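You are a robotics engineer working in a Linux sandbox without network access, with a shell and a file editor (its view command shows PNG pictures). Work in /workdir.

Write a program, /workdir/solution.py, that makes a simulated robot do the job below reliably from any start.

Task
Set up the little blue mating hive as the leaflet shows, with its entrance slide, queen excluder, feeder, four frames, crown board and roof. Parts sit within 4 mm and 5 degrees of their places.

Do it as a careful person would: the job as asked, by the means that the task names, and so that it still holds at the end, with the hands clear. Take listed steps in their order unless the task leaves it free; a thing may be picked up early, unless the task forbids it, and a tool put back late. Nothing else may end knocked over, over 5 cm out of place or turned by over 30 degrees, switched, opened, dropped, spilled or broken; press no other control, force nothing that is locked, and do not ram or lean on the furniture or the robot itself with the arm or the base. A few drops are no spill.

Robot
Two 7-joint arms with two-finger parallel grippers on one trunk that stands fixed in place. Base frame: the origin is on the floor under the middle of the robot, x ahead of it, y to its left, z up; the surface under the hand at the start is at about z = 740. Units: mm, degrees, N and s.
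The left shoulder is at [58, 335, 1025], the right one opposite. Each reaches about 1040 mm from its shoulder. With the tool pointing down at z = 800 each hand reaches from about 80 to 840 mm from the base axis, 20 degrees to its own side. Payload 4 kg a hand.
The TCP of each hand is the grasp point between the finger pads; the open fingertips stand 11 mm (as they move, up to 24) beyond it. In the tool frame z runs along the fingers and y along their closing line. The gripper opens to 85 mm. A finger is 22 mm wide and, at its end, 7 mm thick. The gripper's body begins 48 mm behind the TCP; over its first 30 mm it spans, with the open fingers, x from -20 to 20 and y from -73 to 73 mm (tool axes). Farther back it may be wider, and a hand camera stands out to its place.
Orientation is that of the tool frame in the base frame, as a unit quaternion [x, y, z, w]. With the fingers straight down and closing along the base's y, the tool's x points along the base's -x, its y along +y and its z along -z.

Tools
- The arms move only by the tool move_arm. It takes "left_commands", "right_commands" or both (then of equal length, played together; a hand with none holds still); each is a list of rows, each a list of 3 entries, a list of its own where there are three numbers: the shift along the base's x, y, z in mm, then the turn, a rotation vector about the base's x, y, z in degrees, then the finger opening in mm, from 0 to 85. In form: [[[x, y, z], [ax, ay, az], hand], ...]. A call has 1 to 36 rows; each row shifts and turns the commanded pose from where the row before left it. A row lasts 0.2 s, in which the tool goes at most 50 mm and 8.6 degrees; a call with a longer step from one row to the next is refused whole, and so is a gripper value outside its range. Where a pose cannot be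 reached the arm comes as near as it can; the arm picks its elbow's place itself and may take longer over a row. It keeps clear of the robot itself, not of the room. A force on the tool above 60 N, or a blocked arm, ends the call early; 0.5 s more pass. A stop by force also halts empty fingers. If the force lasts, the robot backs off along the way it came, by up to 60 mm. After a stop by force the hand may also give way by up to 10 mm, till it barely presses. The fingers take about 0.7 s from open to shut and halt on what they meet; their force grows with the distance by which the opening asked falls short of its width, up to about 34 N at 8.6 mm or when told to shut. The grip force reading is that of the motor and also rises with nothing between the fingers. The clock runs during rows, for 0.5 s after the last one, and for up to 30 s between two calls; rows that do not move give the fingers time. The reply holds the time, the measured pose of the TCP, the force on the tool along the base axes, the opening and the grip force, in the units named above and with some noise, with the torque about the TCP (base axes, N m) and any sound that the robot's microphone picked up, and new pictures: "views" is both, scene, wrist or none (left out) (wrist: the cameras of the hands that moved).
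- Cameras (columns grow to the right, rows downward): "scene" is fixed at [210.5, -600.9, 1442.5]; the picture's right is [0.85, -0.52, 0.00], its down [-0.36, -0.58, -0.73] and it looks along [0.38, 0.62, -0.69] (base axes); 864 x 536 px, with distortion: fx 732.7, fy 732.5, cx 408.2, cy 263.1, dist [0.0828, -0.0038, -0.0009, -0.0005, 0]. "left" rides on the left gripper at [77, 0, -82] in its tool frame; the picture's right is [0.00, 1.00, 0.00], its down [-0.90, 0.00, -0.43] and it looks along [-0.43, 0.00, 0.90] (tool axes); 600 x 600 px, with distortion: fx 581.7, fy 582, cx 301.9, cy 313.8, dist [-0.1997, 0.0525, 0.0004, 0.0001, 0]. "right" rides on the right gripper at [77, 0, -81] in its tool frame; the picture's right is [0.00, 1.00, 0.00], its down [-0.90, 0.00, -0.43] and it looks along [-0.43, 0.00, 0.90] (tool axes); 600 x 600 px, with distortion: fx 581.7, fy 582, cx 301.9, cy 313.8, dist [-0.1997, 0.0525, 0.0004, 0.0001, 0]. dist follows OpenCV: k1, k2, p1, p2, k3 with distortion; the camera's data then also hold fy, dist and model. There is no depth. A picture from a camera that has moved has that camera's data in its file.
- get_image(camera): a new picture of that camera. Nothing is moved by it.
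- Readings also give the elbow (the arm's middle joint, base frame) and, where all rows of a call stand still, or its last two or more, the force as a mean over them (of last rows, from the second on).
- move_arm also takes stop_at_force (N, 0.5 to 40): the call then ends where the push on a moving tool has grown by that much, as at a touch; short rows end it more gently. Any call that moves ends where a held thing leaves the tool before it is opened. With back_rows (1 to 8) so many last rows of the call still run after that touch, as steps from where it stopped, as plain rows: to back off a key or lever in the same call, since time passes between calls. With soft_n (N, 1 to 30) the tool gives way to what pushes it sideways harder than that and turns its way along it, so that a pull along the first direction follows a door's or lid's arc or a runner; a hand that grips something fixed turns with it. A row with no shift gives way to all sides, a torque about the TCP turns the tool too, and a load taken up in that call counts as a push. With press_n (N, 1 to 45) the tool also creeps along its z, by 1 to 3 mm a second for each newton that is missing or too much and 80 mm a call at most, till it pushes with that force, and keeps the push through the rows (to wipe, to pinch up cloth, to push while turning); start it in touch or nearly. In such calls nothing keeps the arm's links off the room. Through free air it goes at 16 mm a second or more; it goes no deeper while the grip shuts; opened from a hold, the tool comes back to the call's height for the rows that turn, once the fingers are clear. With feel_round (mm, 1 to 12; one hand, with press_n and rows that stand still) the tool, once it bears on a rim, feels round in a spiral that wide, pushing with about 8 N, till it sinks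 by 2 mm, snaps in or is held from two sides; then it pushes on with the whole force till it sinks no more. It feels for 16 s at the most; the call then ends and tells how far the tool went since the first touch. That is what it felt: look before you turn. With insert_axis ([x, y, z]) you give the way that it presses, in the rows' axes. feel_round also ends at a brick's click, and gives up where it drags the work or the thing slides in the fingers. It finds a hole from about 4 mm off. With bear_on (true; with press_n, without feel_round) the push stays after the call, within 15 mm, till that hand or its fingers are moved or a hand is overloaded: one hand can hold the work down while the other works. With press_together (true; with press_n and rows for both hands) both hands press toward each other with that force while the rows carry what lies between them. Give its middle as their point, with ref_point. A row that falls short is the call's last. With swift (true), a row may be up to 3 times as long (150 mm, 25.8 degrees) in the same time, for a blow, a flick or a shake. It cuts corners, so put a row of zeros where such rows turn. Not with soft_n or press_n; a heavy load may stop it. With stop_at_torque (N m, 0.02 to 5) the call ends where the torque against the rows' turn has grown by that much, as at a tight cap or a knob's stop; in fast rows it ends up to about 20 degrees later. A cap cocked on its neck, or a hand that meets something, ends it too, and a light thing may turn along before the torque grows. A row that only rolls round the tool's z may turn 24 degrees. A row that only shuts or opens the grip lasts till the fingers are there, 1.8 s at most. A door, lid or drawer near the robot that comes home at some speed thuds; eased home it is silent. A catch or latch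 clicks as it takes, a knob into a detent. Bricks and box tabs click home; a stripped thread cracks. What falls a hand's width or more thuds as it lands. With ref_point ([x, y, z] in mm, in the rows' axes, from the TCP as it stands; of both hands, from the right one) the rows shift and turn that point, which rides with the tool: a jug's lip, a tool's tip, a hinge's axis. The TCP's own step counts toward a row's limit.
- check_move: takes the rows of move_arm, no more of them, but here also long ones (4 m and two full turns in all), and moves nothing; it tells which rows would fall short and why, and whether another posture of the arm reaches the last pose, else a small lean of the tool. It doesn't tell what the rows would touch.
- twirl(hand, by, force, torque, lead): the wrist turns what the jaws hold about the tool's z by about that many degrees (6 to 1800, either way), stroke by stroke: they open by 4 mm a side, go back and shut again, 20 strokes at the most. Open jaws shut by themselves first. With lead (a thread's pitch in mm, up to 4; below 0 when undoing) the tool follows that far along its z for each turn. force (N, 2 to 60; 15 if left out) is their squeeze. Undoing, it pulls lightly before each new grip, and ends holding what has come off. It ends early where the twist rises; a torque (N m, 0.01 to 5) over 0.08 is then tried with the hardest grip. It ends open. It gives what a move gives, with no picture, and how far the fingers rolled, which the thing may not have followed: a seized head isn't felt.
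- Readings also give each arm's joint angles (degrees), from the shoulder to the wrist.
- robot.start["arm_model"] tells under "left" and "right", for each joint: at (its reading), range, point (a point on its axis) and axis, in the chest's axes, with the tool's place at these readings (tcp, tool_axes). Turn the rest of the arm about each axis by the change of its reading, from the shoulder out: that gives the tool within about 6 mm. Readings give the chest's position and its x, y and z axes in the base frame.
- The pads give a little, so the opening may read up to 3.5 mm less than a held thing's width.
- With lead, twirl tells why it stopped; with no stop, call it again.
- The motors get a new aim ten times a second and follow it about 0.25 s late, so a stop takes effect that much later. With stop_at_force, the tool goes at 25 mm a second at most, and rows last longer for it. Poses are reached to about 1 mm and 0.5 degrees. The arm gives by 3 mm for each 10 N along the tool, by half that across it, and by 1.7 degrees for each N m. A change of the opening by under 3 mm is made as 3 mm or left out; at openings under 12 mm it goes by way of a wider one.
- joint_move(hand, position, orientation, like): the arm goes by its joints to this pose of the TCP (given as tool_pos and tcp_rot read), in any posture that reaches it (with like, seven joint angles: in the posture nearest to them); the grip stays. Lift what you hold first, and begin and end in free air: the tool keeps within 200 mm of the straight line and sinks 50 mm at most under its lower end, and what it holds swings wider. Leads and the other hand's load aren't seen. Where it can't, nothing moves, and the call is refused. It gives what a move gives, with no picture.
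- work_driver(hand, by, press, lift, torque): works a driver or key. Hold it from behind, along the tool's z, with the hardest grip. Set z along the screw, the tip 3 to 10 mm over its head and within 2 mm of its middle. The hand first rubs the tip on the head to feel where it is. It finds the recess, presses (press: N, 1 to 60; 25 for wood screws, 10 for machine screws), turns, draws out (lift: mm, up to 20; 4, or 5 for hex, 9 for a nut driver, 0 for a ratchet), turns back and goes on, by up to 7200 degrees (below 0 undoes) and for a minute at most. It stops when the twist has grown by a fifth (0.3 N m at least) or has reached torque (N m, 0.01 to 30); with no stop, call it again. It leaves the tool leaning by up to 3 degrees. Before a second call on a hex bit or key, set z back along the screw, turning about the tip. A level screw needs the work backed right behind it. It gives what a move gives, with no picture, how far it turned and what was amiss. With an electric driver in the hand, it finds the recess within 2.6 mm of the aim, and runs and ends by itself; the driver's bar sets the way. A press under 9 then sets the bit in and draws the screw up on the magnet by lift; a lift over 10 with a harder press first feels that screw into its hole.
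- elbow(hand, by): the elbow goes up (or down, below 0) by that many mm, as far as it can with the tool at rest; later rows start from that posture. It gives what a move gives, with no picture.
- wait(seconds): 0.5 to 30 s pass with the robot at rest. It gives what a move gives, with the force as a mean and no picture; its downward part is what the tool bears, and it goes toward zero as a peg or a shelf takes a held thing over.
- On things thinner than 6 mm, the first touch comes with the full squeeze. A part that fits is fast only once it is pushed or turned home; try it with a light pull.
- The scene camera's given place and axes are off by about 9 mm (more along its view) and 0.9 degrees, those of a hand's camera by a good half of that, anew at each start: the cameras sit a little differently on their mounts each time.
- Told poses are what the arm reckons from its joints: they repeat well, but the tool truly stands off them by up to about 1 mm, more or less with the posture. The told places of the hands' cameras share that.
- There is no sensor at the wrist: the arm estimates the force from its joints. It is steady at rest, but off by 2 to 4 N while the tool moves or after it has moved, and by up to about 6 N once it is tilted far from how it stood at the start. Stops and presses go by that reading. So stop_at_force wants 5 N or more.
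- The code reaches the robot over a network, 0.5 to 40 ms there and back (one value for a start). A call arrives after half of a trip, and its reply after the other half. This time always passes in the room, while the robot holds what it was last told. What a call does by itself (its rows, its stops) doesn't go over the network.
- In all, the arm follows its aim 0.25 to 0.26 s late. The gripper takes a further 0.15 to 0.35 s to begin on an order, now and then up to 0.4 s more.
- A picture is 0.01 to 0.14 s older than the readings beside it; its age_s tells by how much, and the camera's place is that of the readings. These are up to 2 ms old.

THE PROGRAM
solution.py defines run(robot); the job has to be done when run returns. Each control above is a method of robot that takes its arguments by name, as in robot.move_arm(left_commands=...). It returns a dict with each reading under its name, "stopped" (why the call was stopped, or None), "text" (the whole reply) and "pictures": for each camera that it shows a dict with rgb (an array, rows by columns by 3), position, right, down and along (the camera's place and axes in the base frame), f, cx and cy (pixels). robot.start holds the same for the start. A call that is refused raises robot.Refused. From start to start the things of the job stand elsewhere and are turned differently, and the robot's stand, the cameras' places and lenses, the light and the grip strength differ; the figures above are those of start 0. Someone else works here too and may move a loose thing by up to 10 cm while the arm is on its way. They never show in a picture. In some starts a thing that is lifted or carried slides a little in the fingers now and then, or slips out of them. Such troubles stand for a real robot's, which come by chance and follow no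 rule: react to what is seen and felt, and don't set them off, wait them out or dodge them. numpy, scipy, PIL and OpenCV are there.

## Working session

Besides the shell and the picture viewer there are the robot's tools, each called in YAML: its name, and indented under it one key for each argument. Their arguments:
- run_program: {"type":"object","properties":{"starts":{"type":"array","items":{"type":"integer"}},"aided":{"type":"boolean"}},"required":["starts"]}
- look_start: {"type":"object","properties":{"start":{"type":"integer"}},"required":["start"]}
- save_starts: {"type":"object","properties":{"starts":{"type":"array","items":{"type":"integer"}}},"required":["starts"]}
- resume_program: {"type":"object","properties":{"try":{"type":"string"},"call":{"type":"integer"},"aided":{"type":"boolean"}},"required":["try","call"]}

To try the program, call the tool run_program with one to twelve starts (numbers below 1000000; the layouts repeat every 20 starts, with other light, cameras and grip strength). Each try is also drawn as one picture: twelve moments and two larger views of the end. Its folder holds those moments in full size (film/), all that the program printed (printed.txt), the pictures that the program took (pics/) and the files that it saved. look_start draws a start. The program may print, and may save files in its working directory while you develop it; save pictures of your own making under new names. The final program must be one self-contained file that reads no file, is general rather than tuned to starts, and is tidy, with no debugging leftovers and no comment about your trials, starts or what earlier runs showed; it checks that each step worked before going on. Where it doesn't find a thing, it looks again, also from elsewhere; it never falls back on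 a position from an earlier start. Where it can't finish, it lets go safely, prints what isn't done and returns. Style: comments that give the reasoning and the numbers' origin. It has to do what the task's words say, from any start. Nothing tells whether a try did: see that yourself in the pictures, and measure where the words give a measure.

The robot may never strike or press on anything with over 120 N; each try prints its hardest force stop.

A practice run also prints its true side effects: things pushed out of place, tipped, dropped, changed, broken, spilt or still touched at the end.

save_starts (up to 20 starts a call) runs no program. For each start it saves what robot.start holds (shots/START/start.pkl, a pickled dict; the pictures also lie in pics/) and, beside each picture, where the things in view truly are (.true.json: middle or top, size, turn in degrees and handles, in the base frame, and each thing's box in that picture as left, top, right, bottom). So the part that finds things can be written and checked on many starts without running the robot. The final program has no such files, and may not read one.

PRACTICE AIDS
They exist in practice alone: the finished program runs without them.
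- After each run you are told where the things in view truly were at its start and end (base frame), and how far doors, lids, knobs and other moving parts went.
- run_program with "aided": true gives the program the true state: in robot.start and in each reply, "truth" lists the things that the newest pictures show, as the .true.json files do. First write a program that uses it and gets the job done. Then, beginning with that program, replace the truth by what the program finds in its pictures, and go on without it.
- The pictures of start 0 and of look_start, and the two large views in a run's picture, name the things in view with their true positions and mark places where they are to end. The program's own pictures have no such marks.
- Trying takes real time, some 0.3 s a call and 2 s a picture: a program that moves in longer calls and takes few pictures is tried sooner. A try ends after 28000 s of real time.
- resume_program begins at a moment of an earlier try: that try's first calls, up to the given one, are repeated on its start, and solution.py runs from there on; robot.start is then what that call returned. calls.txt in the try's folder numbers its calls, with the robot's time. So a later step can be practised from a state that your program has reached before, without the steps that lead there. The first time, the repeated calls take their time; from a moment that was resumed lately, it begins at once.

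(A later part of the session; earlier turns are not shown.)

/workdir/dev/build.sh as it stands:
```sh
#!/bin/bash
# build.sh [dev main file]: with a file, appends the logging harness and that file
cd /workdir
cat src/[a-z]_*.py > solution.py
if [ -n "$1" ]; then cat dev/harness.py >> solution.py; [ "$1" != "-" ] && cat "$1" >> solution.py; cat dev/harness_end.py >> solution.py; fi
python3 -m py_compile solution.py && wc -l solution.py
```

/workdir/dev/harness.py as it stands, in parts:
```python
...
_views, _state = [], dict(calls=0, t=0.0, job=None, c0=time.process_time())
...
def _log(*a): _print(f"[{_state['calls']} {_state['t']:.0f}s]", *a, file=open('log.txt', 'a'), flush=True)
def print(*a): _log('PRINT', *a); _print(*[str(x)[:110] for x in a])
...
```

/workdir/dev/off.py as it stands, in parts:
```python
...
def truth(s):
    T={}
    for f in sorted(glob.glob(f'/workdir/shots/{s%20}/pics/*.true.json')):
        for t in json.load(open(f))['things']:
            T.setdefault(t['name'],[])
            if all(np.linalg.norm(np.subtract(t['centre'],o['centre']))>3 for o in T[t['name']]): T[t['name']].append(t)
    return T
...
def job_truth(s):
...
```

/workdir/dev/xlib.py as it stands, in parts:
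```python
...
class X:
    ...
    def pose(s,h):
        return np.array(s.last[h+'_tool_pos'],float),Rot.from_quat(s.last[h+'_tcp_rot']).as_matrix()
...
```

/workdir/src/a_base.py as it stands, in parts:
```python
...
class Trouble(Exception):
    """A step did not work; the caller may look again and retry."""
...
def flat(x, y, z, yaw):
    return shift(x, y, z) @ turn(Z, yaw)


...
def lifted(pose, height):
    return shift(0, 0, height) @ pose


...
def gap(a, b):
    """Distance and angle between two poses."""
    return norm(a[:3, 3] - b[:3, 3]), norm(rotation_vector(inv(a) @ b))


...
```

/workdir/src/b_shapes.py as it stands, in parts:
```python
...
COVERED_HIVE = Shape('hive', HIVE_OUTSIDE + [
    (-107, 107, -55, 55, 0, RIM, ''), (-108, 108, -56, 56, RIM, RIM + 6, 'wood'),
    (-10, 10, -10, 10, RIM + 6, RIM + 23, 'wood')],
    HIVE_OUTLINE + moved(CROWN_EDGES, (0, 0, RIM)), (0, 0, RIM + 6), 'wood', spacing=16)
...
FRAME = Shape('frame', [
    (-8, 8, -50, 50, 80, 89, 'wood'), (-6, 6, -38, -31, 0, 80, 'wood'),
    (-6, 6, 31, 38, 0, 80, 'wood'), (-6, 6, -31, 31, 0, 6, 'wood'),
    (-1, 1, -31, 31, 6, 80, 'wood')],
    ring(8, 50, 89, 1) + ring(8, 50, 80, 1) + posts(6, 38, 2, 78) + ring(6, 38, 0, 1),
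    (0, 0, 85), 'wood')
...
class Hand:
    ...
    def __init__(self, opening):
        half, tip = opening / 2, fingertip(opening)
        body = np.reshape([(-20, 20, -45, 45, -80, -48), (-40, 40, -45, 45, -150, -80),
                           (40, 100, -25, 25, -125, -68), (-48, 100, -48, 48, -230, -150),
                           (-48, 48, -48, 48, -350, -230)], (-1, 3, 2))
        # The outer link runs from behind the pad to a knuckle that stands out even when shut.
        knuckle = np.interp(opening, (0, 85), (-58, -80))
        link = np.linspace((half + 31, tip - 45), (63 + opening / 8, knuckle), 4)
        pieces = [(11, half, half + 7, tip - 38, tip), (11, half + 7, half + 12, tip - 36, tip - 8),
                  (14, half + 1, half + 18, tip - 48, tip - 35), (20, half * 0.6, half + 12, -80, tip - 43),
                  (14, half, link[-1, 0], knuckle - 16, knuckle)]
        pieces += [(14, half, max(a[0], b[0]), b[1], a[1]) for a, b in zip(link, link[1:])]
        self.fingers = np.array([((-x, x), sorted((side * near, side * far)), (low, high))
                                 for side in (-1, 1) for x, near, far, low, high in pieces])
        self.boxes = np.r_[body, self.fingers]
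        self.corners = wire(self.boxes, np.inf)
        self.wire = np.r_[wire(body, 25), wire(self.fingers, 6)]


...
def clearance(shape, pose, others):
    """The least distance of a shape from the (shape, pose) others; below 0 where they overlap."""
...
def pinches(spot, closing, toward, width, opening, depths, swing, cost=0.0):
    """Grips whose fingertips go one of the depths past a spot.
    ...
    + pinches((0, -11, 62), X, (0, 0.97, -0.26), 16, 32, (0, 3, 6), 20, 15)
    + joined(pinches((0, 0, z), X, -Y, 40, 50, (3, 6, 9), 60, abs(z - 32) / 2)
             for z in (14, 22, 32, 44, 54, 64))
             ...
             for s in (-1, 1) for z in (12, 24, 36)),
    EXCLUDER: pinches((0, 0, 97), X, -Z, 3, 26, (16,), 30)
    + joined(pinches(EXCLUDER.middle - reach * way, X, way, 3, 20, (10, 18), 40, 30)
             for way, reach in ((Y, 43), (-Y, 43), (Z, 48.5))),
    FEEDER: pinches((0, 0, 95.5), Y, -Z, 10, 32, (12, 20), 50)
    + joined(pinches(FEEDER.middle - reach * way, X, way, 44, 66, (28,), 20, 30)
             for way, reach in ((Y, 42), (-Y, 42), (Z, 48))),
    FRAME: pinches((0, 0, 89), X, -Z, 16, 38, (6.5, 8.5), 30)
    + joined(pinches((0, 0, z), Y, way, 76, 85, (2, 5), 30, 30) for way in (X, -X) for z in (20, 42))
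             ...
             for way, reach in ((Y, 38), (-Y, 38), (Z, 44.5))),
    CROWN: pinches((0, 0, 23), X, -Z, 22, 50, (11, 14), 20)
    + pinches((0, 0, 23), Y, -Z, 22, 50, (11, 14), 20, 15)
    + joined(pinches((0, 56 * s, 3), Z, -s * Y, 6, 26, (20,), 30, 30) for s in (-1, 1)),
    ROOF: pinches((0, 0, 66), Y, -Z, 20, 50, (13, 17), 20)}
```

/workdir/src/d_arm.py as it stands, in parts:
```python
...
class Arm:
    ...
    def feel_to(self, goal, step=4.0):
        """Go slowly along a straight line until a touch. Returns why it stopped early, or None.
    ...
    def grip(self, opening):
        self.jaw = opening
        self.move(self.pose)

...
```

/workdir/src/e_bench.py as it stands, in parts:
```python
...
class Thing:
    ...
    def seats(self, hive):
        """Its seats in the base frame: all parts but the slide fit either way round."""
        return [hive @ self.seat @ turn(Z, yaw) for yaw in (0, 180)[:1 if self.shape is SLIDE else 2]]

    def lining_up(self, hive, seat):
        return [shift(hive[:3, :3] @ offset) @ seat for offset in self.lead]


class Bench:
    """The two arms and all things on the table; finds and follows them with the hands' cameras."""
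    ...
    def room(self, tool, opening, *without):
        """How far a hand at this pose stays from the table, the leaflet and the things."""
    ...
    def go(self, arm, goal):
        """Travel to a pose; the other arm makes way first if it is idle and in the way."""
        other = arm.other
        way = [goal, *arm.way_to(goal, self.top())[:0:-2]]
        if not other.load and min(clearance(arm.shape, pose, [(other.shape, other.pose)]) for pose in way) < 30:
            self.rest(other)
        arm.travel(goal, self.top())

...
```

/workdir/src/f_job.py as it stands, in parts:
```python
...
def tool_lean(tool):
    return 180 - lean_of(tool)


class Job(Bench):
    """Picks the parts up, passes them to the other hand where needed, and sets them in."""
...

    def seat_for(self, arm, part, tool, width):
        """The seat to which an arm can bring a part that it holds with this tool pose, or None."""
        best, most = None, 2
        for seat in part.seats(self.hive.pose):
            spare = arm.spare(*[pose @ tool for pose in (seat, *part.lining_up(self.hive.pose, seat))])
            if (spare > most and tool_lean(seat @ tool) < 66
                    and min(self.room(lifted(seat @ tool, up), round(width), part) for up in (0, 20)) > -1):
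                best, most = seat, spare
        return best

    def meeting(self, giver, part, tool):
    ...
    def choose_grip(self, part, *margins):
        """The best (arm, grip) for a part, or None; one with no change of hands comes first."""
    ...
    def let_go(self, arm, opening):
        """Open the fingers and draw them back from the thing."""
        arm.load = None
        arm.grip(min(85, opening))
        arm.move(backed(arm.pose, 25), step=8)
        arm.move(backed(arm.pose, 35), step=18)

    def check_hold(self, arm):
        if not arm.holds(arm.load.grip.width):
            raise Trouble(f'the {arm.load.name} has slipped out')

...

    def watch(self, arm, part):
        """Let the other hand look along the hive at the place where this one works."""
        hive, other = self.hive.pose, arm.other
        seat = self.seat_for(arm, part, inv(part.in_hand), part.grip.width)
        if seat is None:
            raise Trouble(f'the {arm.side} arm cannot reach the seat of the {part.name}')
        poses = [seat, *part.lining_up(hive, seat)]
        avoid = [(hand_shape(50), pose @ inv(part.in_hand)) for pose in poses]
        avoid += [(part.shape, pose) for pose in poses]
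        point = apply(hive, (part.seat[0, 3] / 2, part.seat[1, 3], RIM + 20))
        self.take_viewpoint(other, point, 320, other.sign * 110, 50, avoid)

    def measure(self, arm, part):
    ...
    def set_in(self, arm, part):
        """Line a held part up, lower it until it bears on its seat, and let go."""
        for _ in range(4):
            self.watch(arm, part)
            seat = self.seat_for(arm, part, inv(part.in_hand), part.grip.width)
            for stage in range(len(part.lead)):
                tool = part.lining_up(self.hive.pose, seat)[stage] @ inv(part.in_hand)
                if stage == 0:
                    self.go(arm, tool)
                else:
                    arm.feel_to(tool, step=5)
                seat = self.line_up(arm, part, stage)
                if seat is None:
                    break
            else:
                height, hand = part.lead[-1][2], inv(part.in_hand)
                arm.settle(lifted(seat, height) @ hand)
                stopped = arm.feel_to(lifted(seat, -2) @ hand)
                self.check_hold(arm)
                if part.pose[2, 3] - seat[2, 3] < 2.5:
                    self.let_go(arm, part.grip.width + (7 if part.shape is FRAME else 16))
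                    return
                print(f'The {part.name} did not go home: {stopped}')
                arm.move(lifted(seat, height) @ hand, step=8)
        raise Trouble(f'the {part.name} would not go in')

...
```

View /workdir/tmp/a.png

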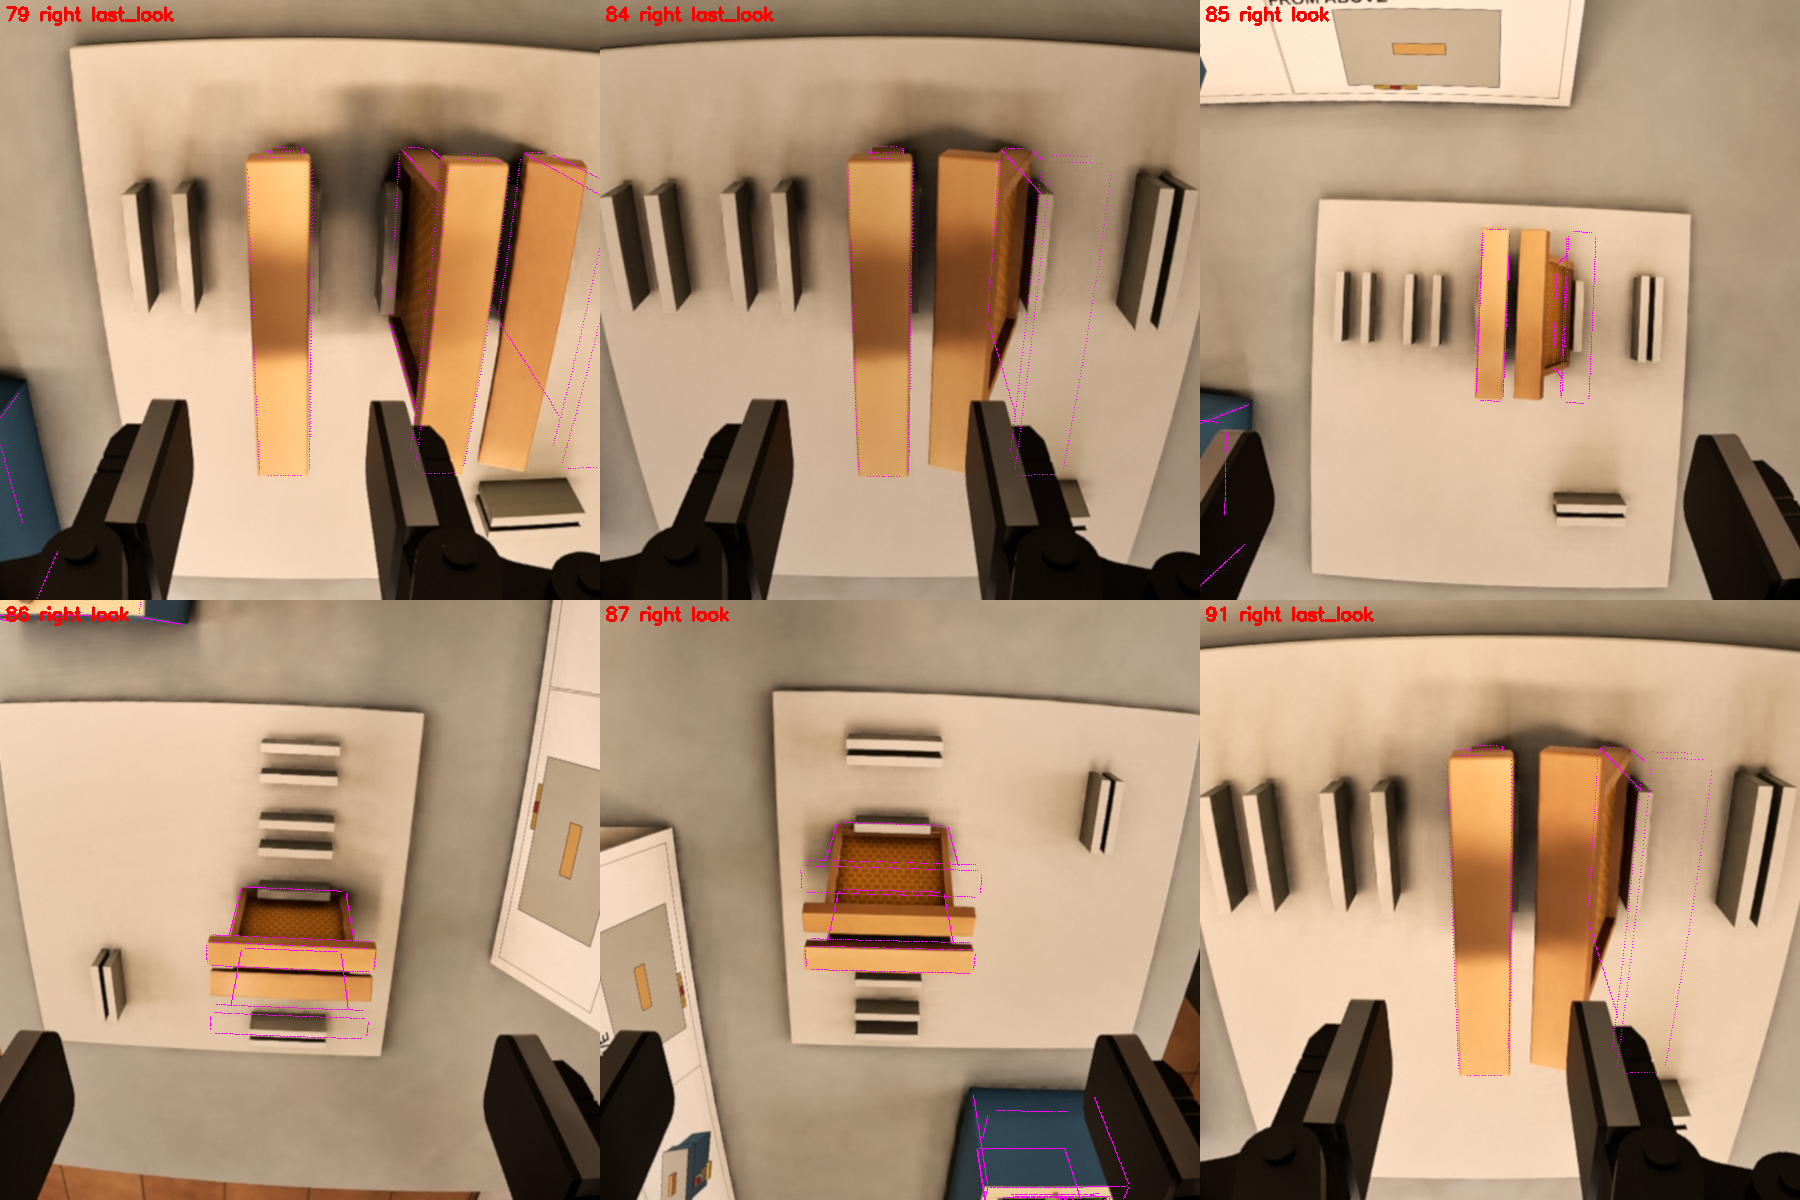

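```bash
cd /workdir/dev; python3 - <<'E'
from off import *
T=truth(6)
for k,v in T.items(): print(k, {a:b for a,b in v[0].items() if a not in('box','name')})
E
sed -n 85,112p ../runs/014_start4/log.txt | cut -c1-170; ls -la --time-style=full-iso ../runs/014_start4/v000.pkl ../runs/014_start4/v083.pkl ../runs/014_start3/v000.pkl ../runs/014_start3/v044.pkl
```

```text
mating hive {'centre': [567.0, -38.0, 801.0], 'size': [216.0, 134.0, 122.0], 'yaw': -90.0, 'tilt': 0, 'foot_top_z': [740.0, 862.0]}
entrance slide {'centre': [467.0, -341.0, 752.0], 'size': [40.0, 22.0, 70.0], 'yaw': -70.0, 'tilt': 70, 'foot_top_z': [729.0, 774.0]}
queen excluder {'centre': [560.0, -421.0, 796.0], 'size': [3.0, 86.0, 97.0], 'yaw': -90.0, 'tilt': 1, 'foot_top_z': [748.0, 845.0]}
fondant feeder {'centre': [454.0, -209.0, 796.0], 'size': [47.0, 85.0, 96.0], 'yaw': -90.0, 'tilt': 0, 'foot_top_z': [748.0, 844.0]}
foundation frame {'centre': [560.0, -210.0, 792.0], 'size': [16.0, 100.0, 89.0], 'yaw': -90.0, 'tilt': 0, 'foot_top_z': [748.0, 837.0]}
crown board {'centre': [398.0, 254.0, 759.0], 'size': [216.0, 112.0, 23.0], 'yaw': -84.0, 'tilt': 0, 'foot_top_z': [748.0, 771.0]}
hive roof {'centre': [555.0, 269.0, 781.0], 'size': [244.0, 140.0, 66.0], 'yaw': -84.0, 'tilt': 0, 'foot_top_z': [748.0, 814.0]}
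mating hive leaflet {'centre': [808.0, -8.0, 873.0], 'size': [420.0, 193.0, 265.0], 'yaw': -76.0, 'tilt': 0, 'foot_top_z': [740.0, 1005.0]}
mating hive fittings board {'centre': [495.0, -315.0, 758.0], 'size': [280.0, 290.0, 36.0], 'yaw': -90.0, 'tilt': 0, 'foot_top_z': [740.0, 776.0]}
mating hive parts board {'centre': [483.0, 262.0, 744.0], 'size': [280.0, 290.0, 8.0], 'yaw': -84.0, 'tilt': 0, 'foot_top_z': [740.0, 748.0]}
[193 510s] SHORT right [-73.8  33.7 -13.8] [38.8, 26.4, -18.7, 99.8, -4.1, 48.1, -90.8] (array([  76. ,   26.6,    0. ,  114.1,   64.9,   49.2, -125.6]), np.float64(30.85
[195 515s] swing_to right True 0.0cpu
[198 516s]     OK  hive (469.3 -1.8 740.1 y-90.3 l0.2) 0.98/0.66 moved [-0.5 -0.2  0.1] [0.1 0.2 0.2] v55 see_hive
[198 516s]     OK  entrance slide (398.5 42.7 865.5 y-90.5 l1.5) 0.89/0.83 moved [ 0.  -0.9  0.1] [-1.1 -0.7 -0.1] v55 <genexpr>
[206 525s]     OK  hive (469.4 -2.0 740.0 y-90.3 l0.2) 0.97/0.55 moved [0.1 0.1 0. ] [0.  0.2 0. ] v57 see_hive
[206 525s]     OK  entrance slide (407.6 43.9 801.8 y-90.0 l0.8) 0.88/0.76 moved [-0.2 -0.2 -0.3] [0.2 0.8 0.3] v57 <genexpr>
[213 534s] let_go entrance slide over seat 0.1 F [-0.8  2.   1.5]
[218 537s]     OK  hive (469.4 -1.9 739.9 y-90.3 l0.2) 0.97/0.53 moved [-0.1 -0.  -0.1] [ 0.1  0.2 -0. ] v59 see_hive
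[218 537s]     OK  entrance slide (411.4 43.6 752.6 y-90.5 l0.7) 0.91/0.94 moved [0.3 0.3 0.6] [ 0.7 -0.  -0.2] v59 check_seat
[218 537s] check_seat entrance slide SEATED=True [(array([ 0.1, -0.1,  0.6]), array([ 0.7, -0.2, -0.2]))] 1.6cpu
[218 537s] choose_grip queen excluder right grip[7] w3 at [  0.    0.  104.6] z[0.0, 0.0, -1.0] lean 1 0.0cpu
[221 546s]     OK  queen excluder (610.7 -401.4 747.6 y-88.3 l1.3) 0.84/0.35 moved [-0.8 -0.  -0. ] [-0.  -0.1 -0.2] v60 last_look
[227 554s] shut_on queen excluder opening 2.7 F[-0.2 -1.2 -0.4] 0.0cpu
[232 563s]     OK  hive (469.3 -2.2 740.3 y-90.6 l0.0) 0.93/0.58 moved [ 0.3 -0.   0.3] [ 0.  -0.  -0.2] v62 see_hive
[232 563s]     OK  queen excluder (469.2 -43.4 866.2 y-90.8 l0.4) 0.93/0.45 moved [0.9 0.9 0.1] [-0.  -0.1 -0.5] v62 <genexpr>
[241 575s] let_go queen excluder over seat -0.6 F [ 0.  -0.7  3.3]
[246 579s]     OK  hive (469.4 -2.2 740.3 y-90.6 l0.1) 0.93/0.57 moved [0.  0.1 0.3] [ 0.1 -0.  -0. ] v64 see_hive
[246 579s]     OK  queen excluder (468.4 -41.5 752.1 y-90.5 l0.5) 0.94/0.29 moved [-0.7 -0.3  0.7] [-0.   0.4 -0. ] v64 check_seat
[246 579s] check_seat queen excluder SEATED=True [(array([-1. , -0.6,  0.1]), array([0.1, 0.5, 0.1]))] 0.1cpu
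[246 579s] choose_grip feeder right grip[22] w10 at [ 0.   0.  99.2] z[0.0, 0.0, -1.0] lean 0 0.1cpu
[248 582s]     OK  feeder (493.0 -227.5 747.8 y-3.1 l0.5) 0.94/0.55 moved [-0.3 -0.6 -0.2] [-0.   0.  -0.3] v65 last_look
[256 590s] shut_on feeder opening 9.9 F[-1.4 -1.9  0.7] 0.0cpu
[261 597s]     OK  hive (469.2 -2.4 740.1 y-90.6 l0.1) 0.96/0.47 moved [ 0.1 -0.2  0.1] [-0.1 -0.   0. ] v67 see_hive
[261 597s]     OK  feeder (468.5 -72.0 865.9 y-90.6 l0.7) 0.78/0.78 moved [-1.  -0.3  0.3] [ 0.2  0.8 -0.3] v67 <genexpr>
[266 610s] let_go feeder over seat -0.2 F [-0.9  0.9  0.4]
[271 614s]     OK  hive (469.4 -2.1 740.0 y-90.6 l0.1) 0.95/0.45 moved [-0.3  0.2 -0. ] [-0.1  0.  -0. ] v69 see_hive
[271 614s]     OK  feeder (468.2 -72.6 752.0 y-90.6 l0.3) 0.94/0.61 moved [-0.5 -0.2  0.2] [0.  0.2 0. ] v69 check_seat
[271 614s] check_seat feeder SEATED=True [(array([-0.7, -0.5, -0. ]), array([-0. ,  0.3, -0. ]))] 0.1cpu
-rw-r--r-- 1 agent agent 510662 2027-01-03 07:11:20.123999727 +0000 ../runs/014_start3/v000.pkl
-rw-r--r-- 1 agent agent 435857 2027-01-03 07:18:50.241345042 +0000 ../runs/014_start3/v044.pkl
-rw-r--r-- 1 agent agent 472036 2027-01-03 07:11:21.896770646 +0000 ../runs/014_start4/v000.pkl
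-rw-r--r-- 1 agent agent 538854 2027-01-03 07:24:12.389487391 +0000 ../runs/014_start4/v083.pkl
```

```bash
cd /workdir; python3 - <<'E'
import re
def sub(f, a, b, n=1):
    s=open(f).read(); assert s.count(a)>=1, (f,a); open(f,'w').write(s.replace(a,b,n))
B='src/b_shapes.py'; J='src/f_job.py'; E_='src/e_bench.py'
sub(B,"(11, half + 7, half + 12, tip - 36, tip - 8)","(11, half + 7, half + 12.5, tip - 36, tip - 7)")
sub(B,"X, -Y, 40, 50, (3, 6, 9), 60, abs(z - 32) / 2)","X, -Y, 40, 50, (3, 6, 9, 12, 15), 60, abs(z - 32) / 2)")
sub(B,"pinches((0, 0, 97), X, -Z, 3, 26, (16,), 30)","pinches((0, 0, 97), X, -Z, 3, 26, (12, 30), 30)")
sub(B,"Y, -Z, 10, 32, (12, 20), 50)","Y, -Z, 10, 32, (12, 19, 26), 50)")
sub(B,"FRAME: pinches((0, 0, 89), X, -Z, 16, 38, (6.5, 8.5), 30)","FRAME: pinches((0, 0, 89), X, -Z, 16, 38, (6.5, 13), 30) + pinches((0, 0, 89), X, -Z, 16, 23, (5.5,), 0, 20)")
sub(B,"X, -Z, 22, 50, (11, 14), 20)","X, -Z, 22, 50, (11, 15), 20)")
sub(B,"Y, -Z, 22, 50, (11, 14), 20, 15)","Y, -Z, 22, 50, (11, 15), 20, 15)")
sub(B,"Y, -Z, 20, 50, (13, 17), 20)","Y, -Z, 20, 50, (13, 18), 20)")

sub(J,'''    def seat_for(self, arm, part, tool, width):
        """The seat to which an arm can bring a part that it holds with this tool pose, or None."""
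        best, most = None, 2
        for seat in part.seats(self.hive.pose):
            spare = arm.spare(*[pose @ tool for pose in (seat, *part.lining_up(self.hive.pose, seat))])
            if (spare > most and tool_lean(seat @ tool) < 66
                    and min(self.room(lifted(seat @ tool, up), round(width), part) for up in (0, 20)) > -1):
                best, most = seat, spare
        return best
''','''    def release_height(self, part, tool, width):
        """How far over its seat a part is let go by a tool that would end at this pose, or None.

        A finger would wedge between a frame and its neighbour or the end wall. So a frame is let
        go once its lugs are in their notches, 11 mm deep, and slides the last bit by itself.
        """
        if part.shape is FRAME:
            return next((up for up in range(10) if self.room(lifted(tool, up), round(width) + 5, part) > 0.3), None)
        return 0 if min(self.room(lifted(tool, up), round(width), part) for up in (0, 20)) > -1 else None

    def seat_for(self, arm, part, tool, width):
        """The seat to which an arm can bring a part that it holds with this tool pose, or None."""
        best, most = None, 2
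        for seat in part.seats(self.hive.pose):
            spare = arm.spare(*[pose @ tool for pose in (seat, *part.lining_up(self.hive.pose, seat))])
            if spare > 10 and arm.load is part and gap(seat, part.pose)[1] < 90:
                spare += 100    # no need to turn it round
            if spare > most and tool_lean(seat @ tool) < 66 and self.release_height(part, seat @ tool, width) is not None:
                best, most = seat, spare
        return best
''')
sub(J,'''            self.watch(arm, part)
            seat = self.seat_for(arm, part, inv(part.in_hand), part.grip.width)
            for stage in range(len(part.lead)):
                tool = part.lining_up(self.hive.pose, seat)[stage] @ inv(part.in_hand)
                if stage == 0:
                    self.go(arm, tool)
''','''            seat = self.seat_for(arm, part, inv(part.in_hand), part.grip.width)
            if seat is None:
                raise Trouble(f'the {arm.side} arm cannot reach the seat of the {part.name}')
            for stage in range(len(part.lead)):
                tool = part.lining_up(self.hive.pose, seat)[stage] @ inv(part.in_hand)
                if stage == 0:
                    self.go(arm, tool)
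                    self.watch(arm, part, seat)
''')
sub(J,'''    def watch(self, arm, part):
        """Let the other hand look along the hive at the place where this one works."""
        hive, other = self.hive.pose, arm.other
        seat = self.seat_for(arm, part, inv(part.in_hand), part.grip.width)
        if seat is None:
            raise Trouble(f'the {arm.side} arm cannot reach the seat of the {part.name}')
''','''    def watch(self, arm, part, seat):
        """Let the other hand look along the hive at the place where this one works."""
        hive, other = self.hive.pose, arm.other
''')
sub(J,'''                stopped = arm.feel_to(lifted(seat, -2) @ hand)
                self.check_hold(arm)
                if part.pose[2, 3] - seat[2, 3] < 2.5:
                    self.let_go(arm, part.grip.width + (7 if part.shape is FRAME else 16))
''','''                above = self.release_height(part, seat @ hand, part.grip.width)
                stopped = arm.feel_to(lifted(seat, above or -2) @ hand)
                self.check_hold(arm)
                if part.pose[2, 3] - seat[2, 3] < (above + 1.5 if above else 2.5):
                    self.let_go(arm, part.grip.width + (5 if part.shape is FRAME else 16))
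''')
sub(E_,'''        if not other.load and min(clearance(arm.shape, pose, [(other.shape, other.pose)]) for pose in way) < 30:
''','''        crossed = arm.sign * (goal[1, 3] - other.pose[1, 3]) < 0
        if not other.load and (
                crossed or min(clearance(arm.shape, pose, [(other.shape, other.pose)]) for pose in way) < 30):
''')
E
cat >> dev/harness.py <<'E'
_recover = Job.recover
def _rec(self, thing, *a, **k):
    _state['troubles'] = _state.get('troubles', 0) + 1
    if _state['troubles'] > MAX_TROUBLES: raise SystemExit('dev stop')
    return _recover(self, thing, *a, **k)
Job.recover = _rec
_find = Bench.find
def _fnd(self, thing, *a, **k):
    _log('find', thing.name); _state['find_views'] = len(_views)
    try: return _find(self, thing, *a, **k)
    finally: _state['find_views'] = None
Bench.find = _fnd
_look = Bench.look
def _lk(self, *a):
    if _state.get('find_views') is not None and len(_views) - _state['find_views'] >= MAX_FIND_VIEWS: raise SystemExit('dev stop in find')
    return _look(self, *a)
Bench.look = _lk
MAX_TROUBLES, MAX_FIND_VIEWS = 4, 12
_run = run
def run(robot):
    try: _run(robot)
    except SystemExit as e: print('DEV', e)
E
dev/build.sh -; cd dev; cat > t22.py <<'E'
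from off import *
j=job_truth(3); j.hive.pose=flat(470,0,740,-90)
for part in j.parts:
    if part is not j.slide:
        t=time.time(); r=j.choose_grip(part,4,1.5)
        if r:
            a,g=r; seat=j.seat_for(a,part,g.tool,g.width)
            print(part.name,a.side,g.tool[:3,3],g.width,g.opening,None if seat is None else j.release_height(part,seat@g.tool,g.width),round(time.time()-t,1))
        else: print(part.name,None)
    part.pose=part.seats(j.hive.pose)[0]; part.seated=True
    if part is j.crown: j.hive.shape=COVERED_HIVE
E
python3 t22.py
```

```text
1752 solution.py
queen excluder right [ 0.   0.  90.6] 3 26 0 0.1
feeder right [ 0.   0.  93.2] 10 32 0 0.1
frame right [ 0.   0.  99.8] 16 38 9 0.1
frame right [ 0.   0.  99.8] 16 38 7 0.1
frame right [ 0.   0.  99.8] 16 38 7 0.1
frame right [ 0.   0.  99.8] 16 38 7 0.1
crown board left [ 0.   1.5 31.4] 22 50 0 0.1
roof left [ 0.   0.  71.6] 20 50 0 0.0
```

run_program:
  starts: [3,5,6,8]

```text
start 3: the program ran to its end; ended at 1114 s after 630 calls; force stops 0; side effects: hive roof is still touched; picture: runs/015_start3/film.png
truly, at the start (base frame, mm): mating hive middle [526.0, 26.0, 801.0], turned 162.0 degrees; entrance slide middle [446.0, -264.0, 752.0], turned 32.0 degrees; queen excluder middle [546.0, -380.0, 796.0], turned -94.0 degrees; fondant feeder middle [396.0, -172.0, 796.0], turned 73.0 degrees; foundation frame middle [561.0, -169.0, 792.0], turned -94.0 degrees; foundation frame middle [557.0, -219.0, 792.0], turned -94.0 degrees; foundation frame middle [554.0, -269.0, 792.0], turned -94.0 degrees; foundation frame middle [551.0, -319.0, 792.0], turned -94.0 degrees; crown board middle [412.0, 330.0, 759.0], turned -83.0 degrees; hive roof middle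 [568.0, 348.0, 781.0], turned -83.0 degrees; mating hive parts board middle [496.0, 340.0, 744.0], turned -83.0 degrees; mating hive fittings board middle [489.0, -269.0, 758.0], turned -94.0 degrees; mating hive leaflet middle [835.0, -33.0, 873.0], turned -81.0 degrees
truly, at the end (base frame, mm): mating hive middle [460.0, 16.0, 801.0], turned -90.0 degrees; entrance slide middle [403.0, 61.0, 787.0], turned -90.0 degrees; crown board middle [471.0, 15.0, 863.0], turned -90.0 degrees; hive roof middle [470.0, 15.0, 923.0], turned -90.0 degrees; mating hive fittings board middle [489.0, -270.0, 758.0], turned -94.0 degrees; mating hive leaflet middle [835.0, -33.0, 873.0], turned -81.0 degrees; mating hive parts board middle [496.0, 340.0, 744.0], turned -83.0 degrees
Trying again: the right arm cannot reach the seat of the frame
Trying again: the left arm was stopped: it fell short
Trying again: the left arm was stopped: it fell short
The frame did not go home: stopped in row 5 (left hand): the force on the tool changed by as much as was asked
Trying again: the grip on the crown board failed: the fingers hold 0.0 mm
The crown board did not go home: stopped in row 5 (left hand): the force on the tool changed by as much as was
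The roof did not go home: stopped in row 5 (left hand): the force on the tool changed by as much as was asked;
The roof did not go home: stopped in row 5 (left hand): the force on the tool changed by as much as was asked;
The roof did not go home: stopped in row 5 (left hand): the force on the tool changed by as much as was asked;
The roof did not go home: stopped in row 5 (left hand): the force on the tool changed by as much as was asked;
Trying again: the roof would not go in
DEV dev stop

start 5: the program ran to its end; ended at 32 s after 10 calls; force stops 0; side effects: none; picture: runs/015_start5/film.png
truly, at the start (base frame, mm): mating hive middle [456.0, 0.0, 801.0], turned -34.0 degrees; entrance slide middle [420.0, -326.0, 752.0], turned -46.0 degrees; queen excluder middle [510.0, -421.0, 796.0], turned -90.0 degrees; fondant feeder middle [400.0, -186.0, 796.0], turned -34.0 degrees; foundation frame middle [510.0, -210.0, 792.0], turned -90.0 degrees; foundation frame middle [510.0, -260.0, 792.0], turned -90.0 degrees; foundation frame middle [510.0, -310.0, 792.0], turned -90.0 degrees; foundation frame middle [510.0, -360.0, 792.0], turned -90.0 degrees; crown board middle [359.0, 285.0, 759.0], turned -92.0 degrees; hive roof middle [516.0, 280.0, 781.0], turned -92.0 degrees; mating hive fittings board middle [445.0, -315.0, 758.0], turned -90.0 degrees; mating hive leaflet middle [784.0, -14.0, 873.0], turned -99.0 degrees; mating hive parts board middle [444.0, 282.0, 744.0], turned -92.0 degrees
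truly, at the end (base frame, mm): mating hive middle [456.0, 0.0, 801.0], turned -34.0 degrees; entrance slide middle [420.0, -326.0, 752.0], turned -46.0 degrees; queen excluder middle [510.0, -421.0, 796.0], turned -90.0 degrees; fondant feeder middle [400.0, -186.0, 796.0], turned -34.0 degrees; foundation frame middle [510.0, -260.0, 792.0], turned -90.0 degrees; foundation frame middle [510.0, -310.0, 792.0], turned -90.0 degrees; foundation frame middle [510.0, -360.0, 792.0], turned -90.0 degrees; crown board middle [359.0, 285.0, 759.0], turned -92.0 degrees; hive roof middle [516.0, 280.0, 781.0], turned -92.0 degrees; mating hive fittings board middle [445.0, -315.0, 758.0], turned -90.0 degrees; mating hive parts board middle [444.0, 282.0, 744.0], turned -92.0 degrees
Stopped: the hive was not found. Not in place: entrance slide, queen excluder, feeder, frame, frame, frame, frame, crown board, roof

start 6: the program ran to its end; ended at 948 s after 561 calls; force stops 0; side effects: hive roof is still touched; picture: runs/015_start6/film.png
truly, at the start (base frame, mm): mating hive middle [567.0, -38.0, 801.0], turned -90.0 degrees; entrance slide middle [467.0, -341.0, 752.0], turned -70.0 degrees; queen excluder middle [560.0, -421.0, 796.0], turned -90.0 degrees; fondant feeder middle [454.0, -209.0, 796.0], turned -90.0 degrees; foundation frame middle [560.0, -210.0, 792.0], turned -90.0 degrees; foundation frame middle [560.0, -260.0, 792.0], turned -90.0 degrees; foundation frame middle [560.0, -310.0, 792.0], turned -90.0 degrees; foundation frame middle [560.0, -360.0, 792.0], turned -90.0 degrees; crown board middle [398.0, 254.0, 759.0], turned -84.0 degrees; hive roof middle [555.0, 269.0, 781.0], turned -84.0 degrees; mating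 hive leaflet middle [808.0, -8.0, 873.0], turned -76.0 degrees; mating hive fittings board middle [495.0, -315.0, 758.0], turned -90.0 degrees; mating hive parts board middle [483.0, 262.0, 744.0], turned -84.0 degrees
truly, at the end (base frame, mm): mating hive middle [459.0, -14.0, 801.0], turned -90.0 degrees; entrance slide middle [401.0, 31.0, 787.0], turned -90.0 degrees; crown board middle [470.0, -15.0, 863.0], turned -90.0 degrees; hive roof middle [469.0, -15.0, 923.0], turned -90.0 degrees; mating hive parts board middle [483.0, 262.0, 744.0], turned -84.0 degrees; mating hive leaflet middle [808.0, -8.0, 873.0], turned -76.0 degrees; mating hive fittings board middle [495.0, -315.0, 758.0], turned -90.0 degrees
The frame did not go home: None
The roof did not go home: stopped in row 5 (left hand): the force on the tool changed by as much as was asked;
The roof did not go home: stopped in row 5 (left hand): the force on the tool changed by as much as was asked;
The roof did not go home: stopped in row 5 (left hand): the force on the tool changed by as much as was asked;
The roof did not go home: stopped in row 5 (left hand): the force on the tool changed by as much as was asked;
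Trying again: the roof would not go in
Trying again: the right arm was stopped: it fell short
Trying again: the right arm was stopped: it fell short
The roof did not go home: stopped in row 5 (left hand): the force on the tool changed by as much as was asked;
The roof did not go home: stopped in row 5 (left hand): the force on the tool changed by as much as was asked;
The roof did not go home: stopped in row 5 (left hand): the force on the tool changed by as much as was asked;
The roof did not go home: stopped in row 5 (left hand): the force on the tool changed by as much as was asked;
Trying again: the roof would not go in
Trying again: the right arm was stopped: it fell short
DEV dev stop

start 8: the program ran to its end; ended at 1098 s after 637 calls; force stops 0; side effects: hive roof is still touched; picture: runs/015_start8/film.png
truly, at the start (base frame, mm): mating hive middle [666.0, 86.0, 801.0], turned -17.0 degrees; entrance slide middle [487.0, -305.0, 752.0], turned 94.0 degrees; queen excluder middle [637.0, -303.0, 796.0], turned -95.0 degrees; fondant feeder middle [537.0, -133.0, 796.0], turned 53.0 degrees; foundation frame middle [654.0, -93.0, 792.0], turned -95.0 degrees; foundation frame middle [650.0, -142.0, 792.0], turned -95.0 degrees; foundation frame middle [646.0, -192.0, 792.0], turned -95.0 degrees; foundation frame middle [642.0, -242.0, 792.0], turned -95.0 degrees; crown board middle [498.0, 373.0, 759.0], turned -87.0 degrees; hive roof middle [655.0, 381.0, 781.0], turned -87.0 degrees; mating hive fittings board middle [581.0, -192.0, 758.0], turned -95.0 degrees; mating hive parts board middle [583.0, 377.0, 744.0], turned -87.0 degrees
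truly, at the end (base frame, mm): mating hive middle [480.0, 83.0, 801.0], turned -90.0 degrees; entrance slide middle [422.0, 128.0, 787.0], turned -90.0 degrees; crown board middle [491.0, 83.0, 863.0], turned -90.0 degrees; hive roof middle [490.0, 83.0, 921.0], turned -90.0 degrees; mating hive fittings board middle [581.0, -192.0, 758.0], turned -95.0 degrees; mating hive parts board middle [583.0, 377.0, 744.0], turned -87.0 degrees; mating hive leaflet middle [908.0, 39.0, 873.0], turned -89.0 degrees
Trying again: the roof is not where it was
The roof did not go home: stopped in row 5 (left hand): the force on the tool changed by as much as was asked;
The roof did not go home: stopped in row 5 (left hand): the force on the tool changed by as much as was asked;
The roof did not go home: stopped in row 5 (left hand): the force on the tool changed by as much as was asked;
The roof did not go home: stopped in row 5 (left hand): the force on the tool changed by as much as was asked;
Trying again: the roof would not go in
Trying again: the right arm was stopped: it fell short
The roof did not go home: stopped in row 5 (left hand): the force on the tool changed by as much as was asked;
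The roof did not go home: stopped in row 5 (left hand): the force on the tool changed by as much as was asked;
The roof did not go home: stopped in row 5 (left hand): the force on the tool changed by as much as was asked;
The roof did not go home: stopped in row 5 (left hand): the force on the tool changed by as much as was asked;
Trying again: the roof would not go in
Trying again: the right arm was stopped: it fell short
DEV dev stop
```

```bash
cd /workdir; awk '/choose_grip crown/{f=1} f' runs/015_start6/log.txt | cut -c1-200 | head -36; grep -n "feel_to.*stopped" runs/015_start6/moves.txt | cut -c1-150 | head -4;  grep -n "feel_to.*stopped" runs/015_start8/moves.txt | cut -c1-150 | head -3; cat runs/015_start5/log.txt | cut -c1-200
```

```text
[360 614s] choose_grip crown board left grip[14] w22 at [ 0.  -1.5 31.4] z[0.0, 0.17, -0.98] lean 10 0.1cpu
[363 620s]     OK  crown board (400.5 253.2 748.6 y95.3 l0.3) 0.87/0.87 moved [-1.5 -1.5  0.5] [ 0.1 -0.1 -0.1] v75 last_look
[371 629s] shut_on crown board opening 22.0 F[-0.7  1.8  1.6] 0.0cpu
[378 650s]     OK  hive (470.3 -14.3 740.1 y-89.8 l0.2) 0.96/0.06 moved [0.4 0.4 0.1] [ 0.2 -0.   0.2] v77 see_hive
[378 650s]     OK  crown board (469.6 -13.5 875.0 y90.0 l0.8) 0.88/0.97 moved [ 0.7  0.8 -0.8] [-0.6  0.2  0.2] v77 <genexpr>
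[387 660s] let_go crown board over seat -0.1 F [-1.6  1.6  2.7]
[392 663s]     OK  hive (470.1 -13.6 739.8 y-89.8 l0.3) 0.92/0.00 moved [-0.7 -0.3 -0.2] [0.3 0.  0. ] v79 see_hive
[392 663s]     OK  crown board (470.5 -14.6 851.7 y90.1 l0.2) 0.96/0.95 moved [-0.4  0.1 -0.2] [-0.1  0.1 -0.3] v79 check_seat
[392 663s] check_seat crown board SEATED=True [(array([-1.1, -0.5, -0.3]), array([-0.2,  0.2, -0.1]))] 0.1cpu
[392 663s] choose_grip roof left grip[10] w20 at [ 0.   0.  71.6] z[0.0, 0.0, -1.0] lean 0 0.0cpu
[395 669s]     OK  roof (554.7 267.8 746.4 y95.3 l0.2) 0.87/0.81 moved [-0.9  0.4  0.4] [ 0.1 -0.1 -0.1] v80 last_look
[402 677s] shut_on roof opening 20.1 F[-0.1  0.2  0.6] 0.0cpu
[406 684s]     OK  hive (470.0 -14.8 740.1 y-89.7 l0.3) 0.91/0.80 moved [ 1.2 -0.1  0.1] [ 0.3 -0.1  0.1] v82 see_hive
[406 684s]     OK  roof (471.4 -12.2 888.8 y90.7 l0.6) 0.83/0.87 moved [ 2.2 -0.7  0.4] [-0.5  0.5  0.3] v82 <genexpr>
[411 693s] STOP left stopped in row 5 (left hand): the force on the tool changed by as much as was asked; the commanded pose now lies on the row's line, as far along as th [ 0.3  2.6 -1.8] ['set_in', 
[411 693s] PRINT The roof did not go home: stopped in row 5 (left hand): the force on the tool changed by as much as was asked; the commanded pose now lies on the row's line, as far along as the tool 
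[415 696s]     OK  hive (469.8 -14.8 740.1 y-89.7 l0.3) 0.91/0.80 moved [ 0.1 -0.1  0.1] [ 0.3 -0.1  0. ] v84 see_hive
[415 696s]     OK  roof (469.1 -15.3 888.8 y90.1 l0.4) 0.84/0.77 moved [-0.5  0.2  0. ] [ 0.1  0.2 -0.1] v84 <genexpr>
[424 709s] STOP left stopped in row 5 (left hand): the force on the tool changed by as much as was asked; the commanded pose now lies on the row's line, as far along as th [-0.1  1.1 -1.5] ['set_in', 
[424 709s] PRINT The roof did not go home: stopped in row 5 (left hand): the force on the tool changed by as much as was asked; the commanded pose now lies on the row's line, as far along as the tool 
[428 712s]     OK  hive (470.0 -14.7 740.4 y-89.7 l0.4) 0.92/0.83 moved [-0.1  0.1  0.4] [0.4 0.  0. ] v86 see_hive
[428 712s]     OK  roof (469.4 -14.1 888.8 y90.0 l0.6) 0.85/0.87 moved [0.1 0.2 0.2] [ 0.3 -0.1  0.1] v86 <genexpr>
[436 724s] STOP left stopped in row 5 (left hand): the force on the tool changed by as much as was asked; the commanded pose now lies on the row's line, as far along as th [-0.5  1.5 -2.1] ['set_in', 
[436 724s] PRINT The roof did not go home: stopped in row 5 (left hand): the force on the tool changed by as much as was asked; the commanded pose now lies on the row's line, as far along as the tool 
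[440 727s]     OK  hive (469.8 -14.8 740.1 y-89.7 l0.3) 0.92/0.80 moved [ 0.1 -0.1  0.1] [ 0.3 -0.  -0. ] v88 see_hive
[440 727s]     OK  roof (469.8 -14.9 887.8 y90.5 l0.5) 0.83/0.87 moved [-0.3 -0.  -0.2] [-0.3  0.5 -0.2] v88 <genexpr>
[449 740s] STOP left stopped in row 5 (left hand): the force on the tool changed by as much as was asked; the commanded pose now lies on the row's line, as far along as th [-0.7  1.8 -1.9] ['set_in', 
[449 740s] PRINT The roof did not go home: stopped in row 5 (left hand): the force on the tool changed by as much as was asked; the commanded pose now lies on the row's line, as far along as the tool 
[450 742s] PRINT Trying again: the roof would not go in
[454 753s] SHORT right [ -7.3 -19.9 -20.5] [85.9, 13.9, 39.9, 86.6, -5.5, 76.1, 94.5] (array([ 56.6,  18.7,   0. ,  73. ,   4.9,  87.2, 101.5]), np.float64(29.75143660150856)) ['look', 'take_viewpoint
[455 754s] swing_to right False 0.0cpu
[456 759s] swing_to right True 0.0cpu
[457 766s] SHORT right [  0.2 -52.9  -6.2] [25.0, 18.1, -38.6, 79.2, 15.5, 88.0, 83.8] (array([ 56.6,  18.7,   0. ,  73. ,   4.9,  87.2, 101.5]), np.float64(29.75143660150856)) ['look', 'take_viewpoin
[457 766s] PRINT Trying again: the right arm was stopped: it fell short
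[461 776s] SHORT right [ -7.4 -18.6 -19.3] [25.4, 16.9, -40.8, 83.8, 16.2, 78.4, 75.1] (array([ 56.6,  18.7,   0. ,  73. ,   4.9,  87.2, 101.5]), np.float64(29.75143660150856)) ['look', 'take_viewpoin
[462 777s] swing_to right False 0.0cpu
486:411 t693.3 left [469.8 -17.5 908.4] J[37, 38, -5, 78, 4, 64, -133] dJ5 F[ 0.3  2.6 -1.8] open 20.1 jaw 0 ['set_in', 'feel_to', '_move'] stopped in
503:424 t709.2 left [469.6 -17.2 908.3] J[38, 38, -4, 79, 3, 64, -133] dJ4 F[-0.1  1.1 -1.5] open 20.1 jaw 0 ['set_in', 'feel_to', '_move'] stopped in
516:436 t724.3 left [469.6 -17.3 908.4] J[39, 38, -3, 79, 3, 64, -132] dJ3 F[-0.5  1.5 -2.1] open 20.1 jaw 0 ['set_in', 'feel_to', '_move'] stopped in
530:449 t739.9 left [470.  -17.5 908.5] J[39, 38, -2, 78, 2, 64, -132] dJ2 F[-0.7  1.8 -1.9] open 20.1 jaw 0 ['set_in', 'feel_to', '_move'] stopped in
592:498 t875.0 left [490.7  79.2 908.4] J[43, 34, 21, 88, -13, 61, -109] dJ21 F[ 1.8  0.9 -2.3] open 20.0 jaw 0 ['set_in', 'feel_to', '_move'] stopped
611:511 t889.3 left [490.6  79.7 908.3] J[43, 34, 21, 89, -13, 60, -109] dJ21 F[ 3.2  1.7 -3.1] open 20.0 jaw 0 ['set_in', 'feel_to', '_move'] stopped
629:524 t904.5 left [490.9  79.8 908.4] J[44, 34, 21, 88, -13, 60, -109] dJ21 F[ 0.5  0.9 -2.2] open 20.0 jaw 0 ['set_in', 'feel_to', '_move'] stopped
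[3 16s] swing_to right True 0.0cpu
[5 17s]     no  hive (468.9 14.4 738.9 y-34.2 l0.1) 0.66/0.93  v0 spot
[9 26s]     no  hive (470.9 10.2 739.2 y146.2 l0.2) 0.76/0.43  v2 spot
[9 26s]     no  hive (471.2 10.9 739.0 y-34.0 l0.3) 0.66/0.42  v2 spot
[9 26s] PRINT Stopped: the hive was not found. Not in place: entrance slide, queen excluder, feeder, frame, frame, frame, frame, crown board, roof
```

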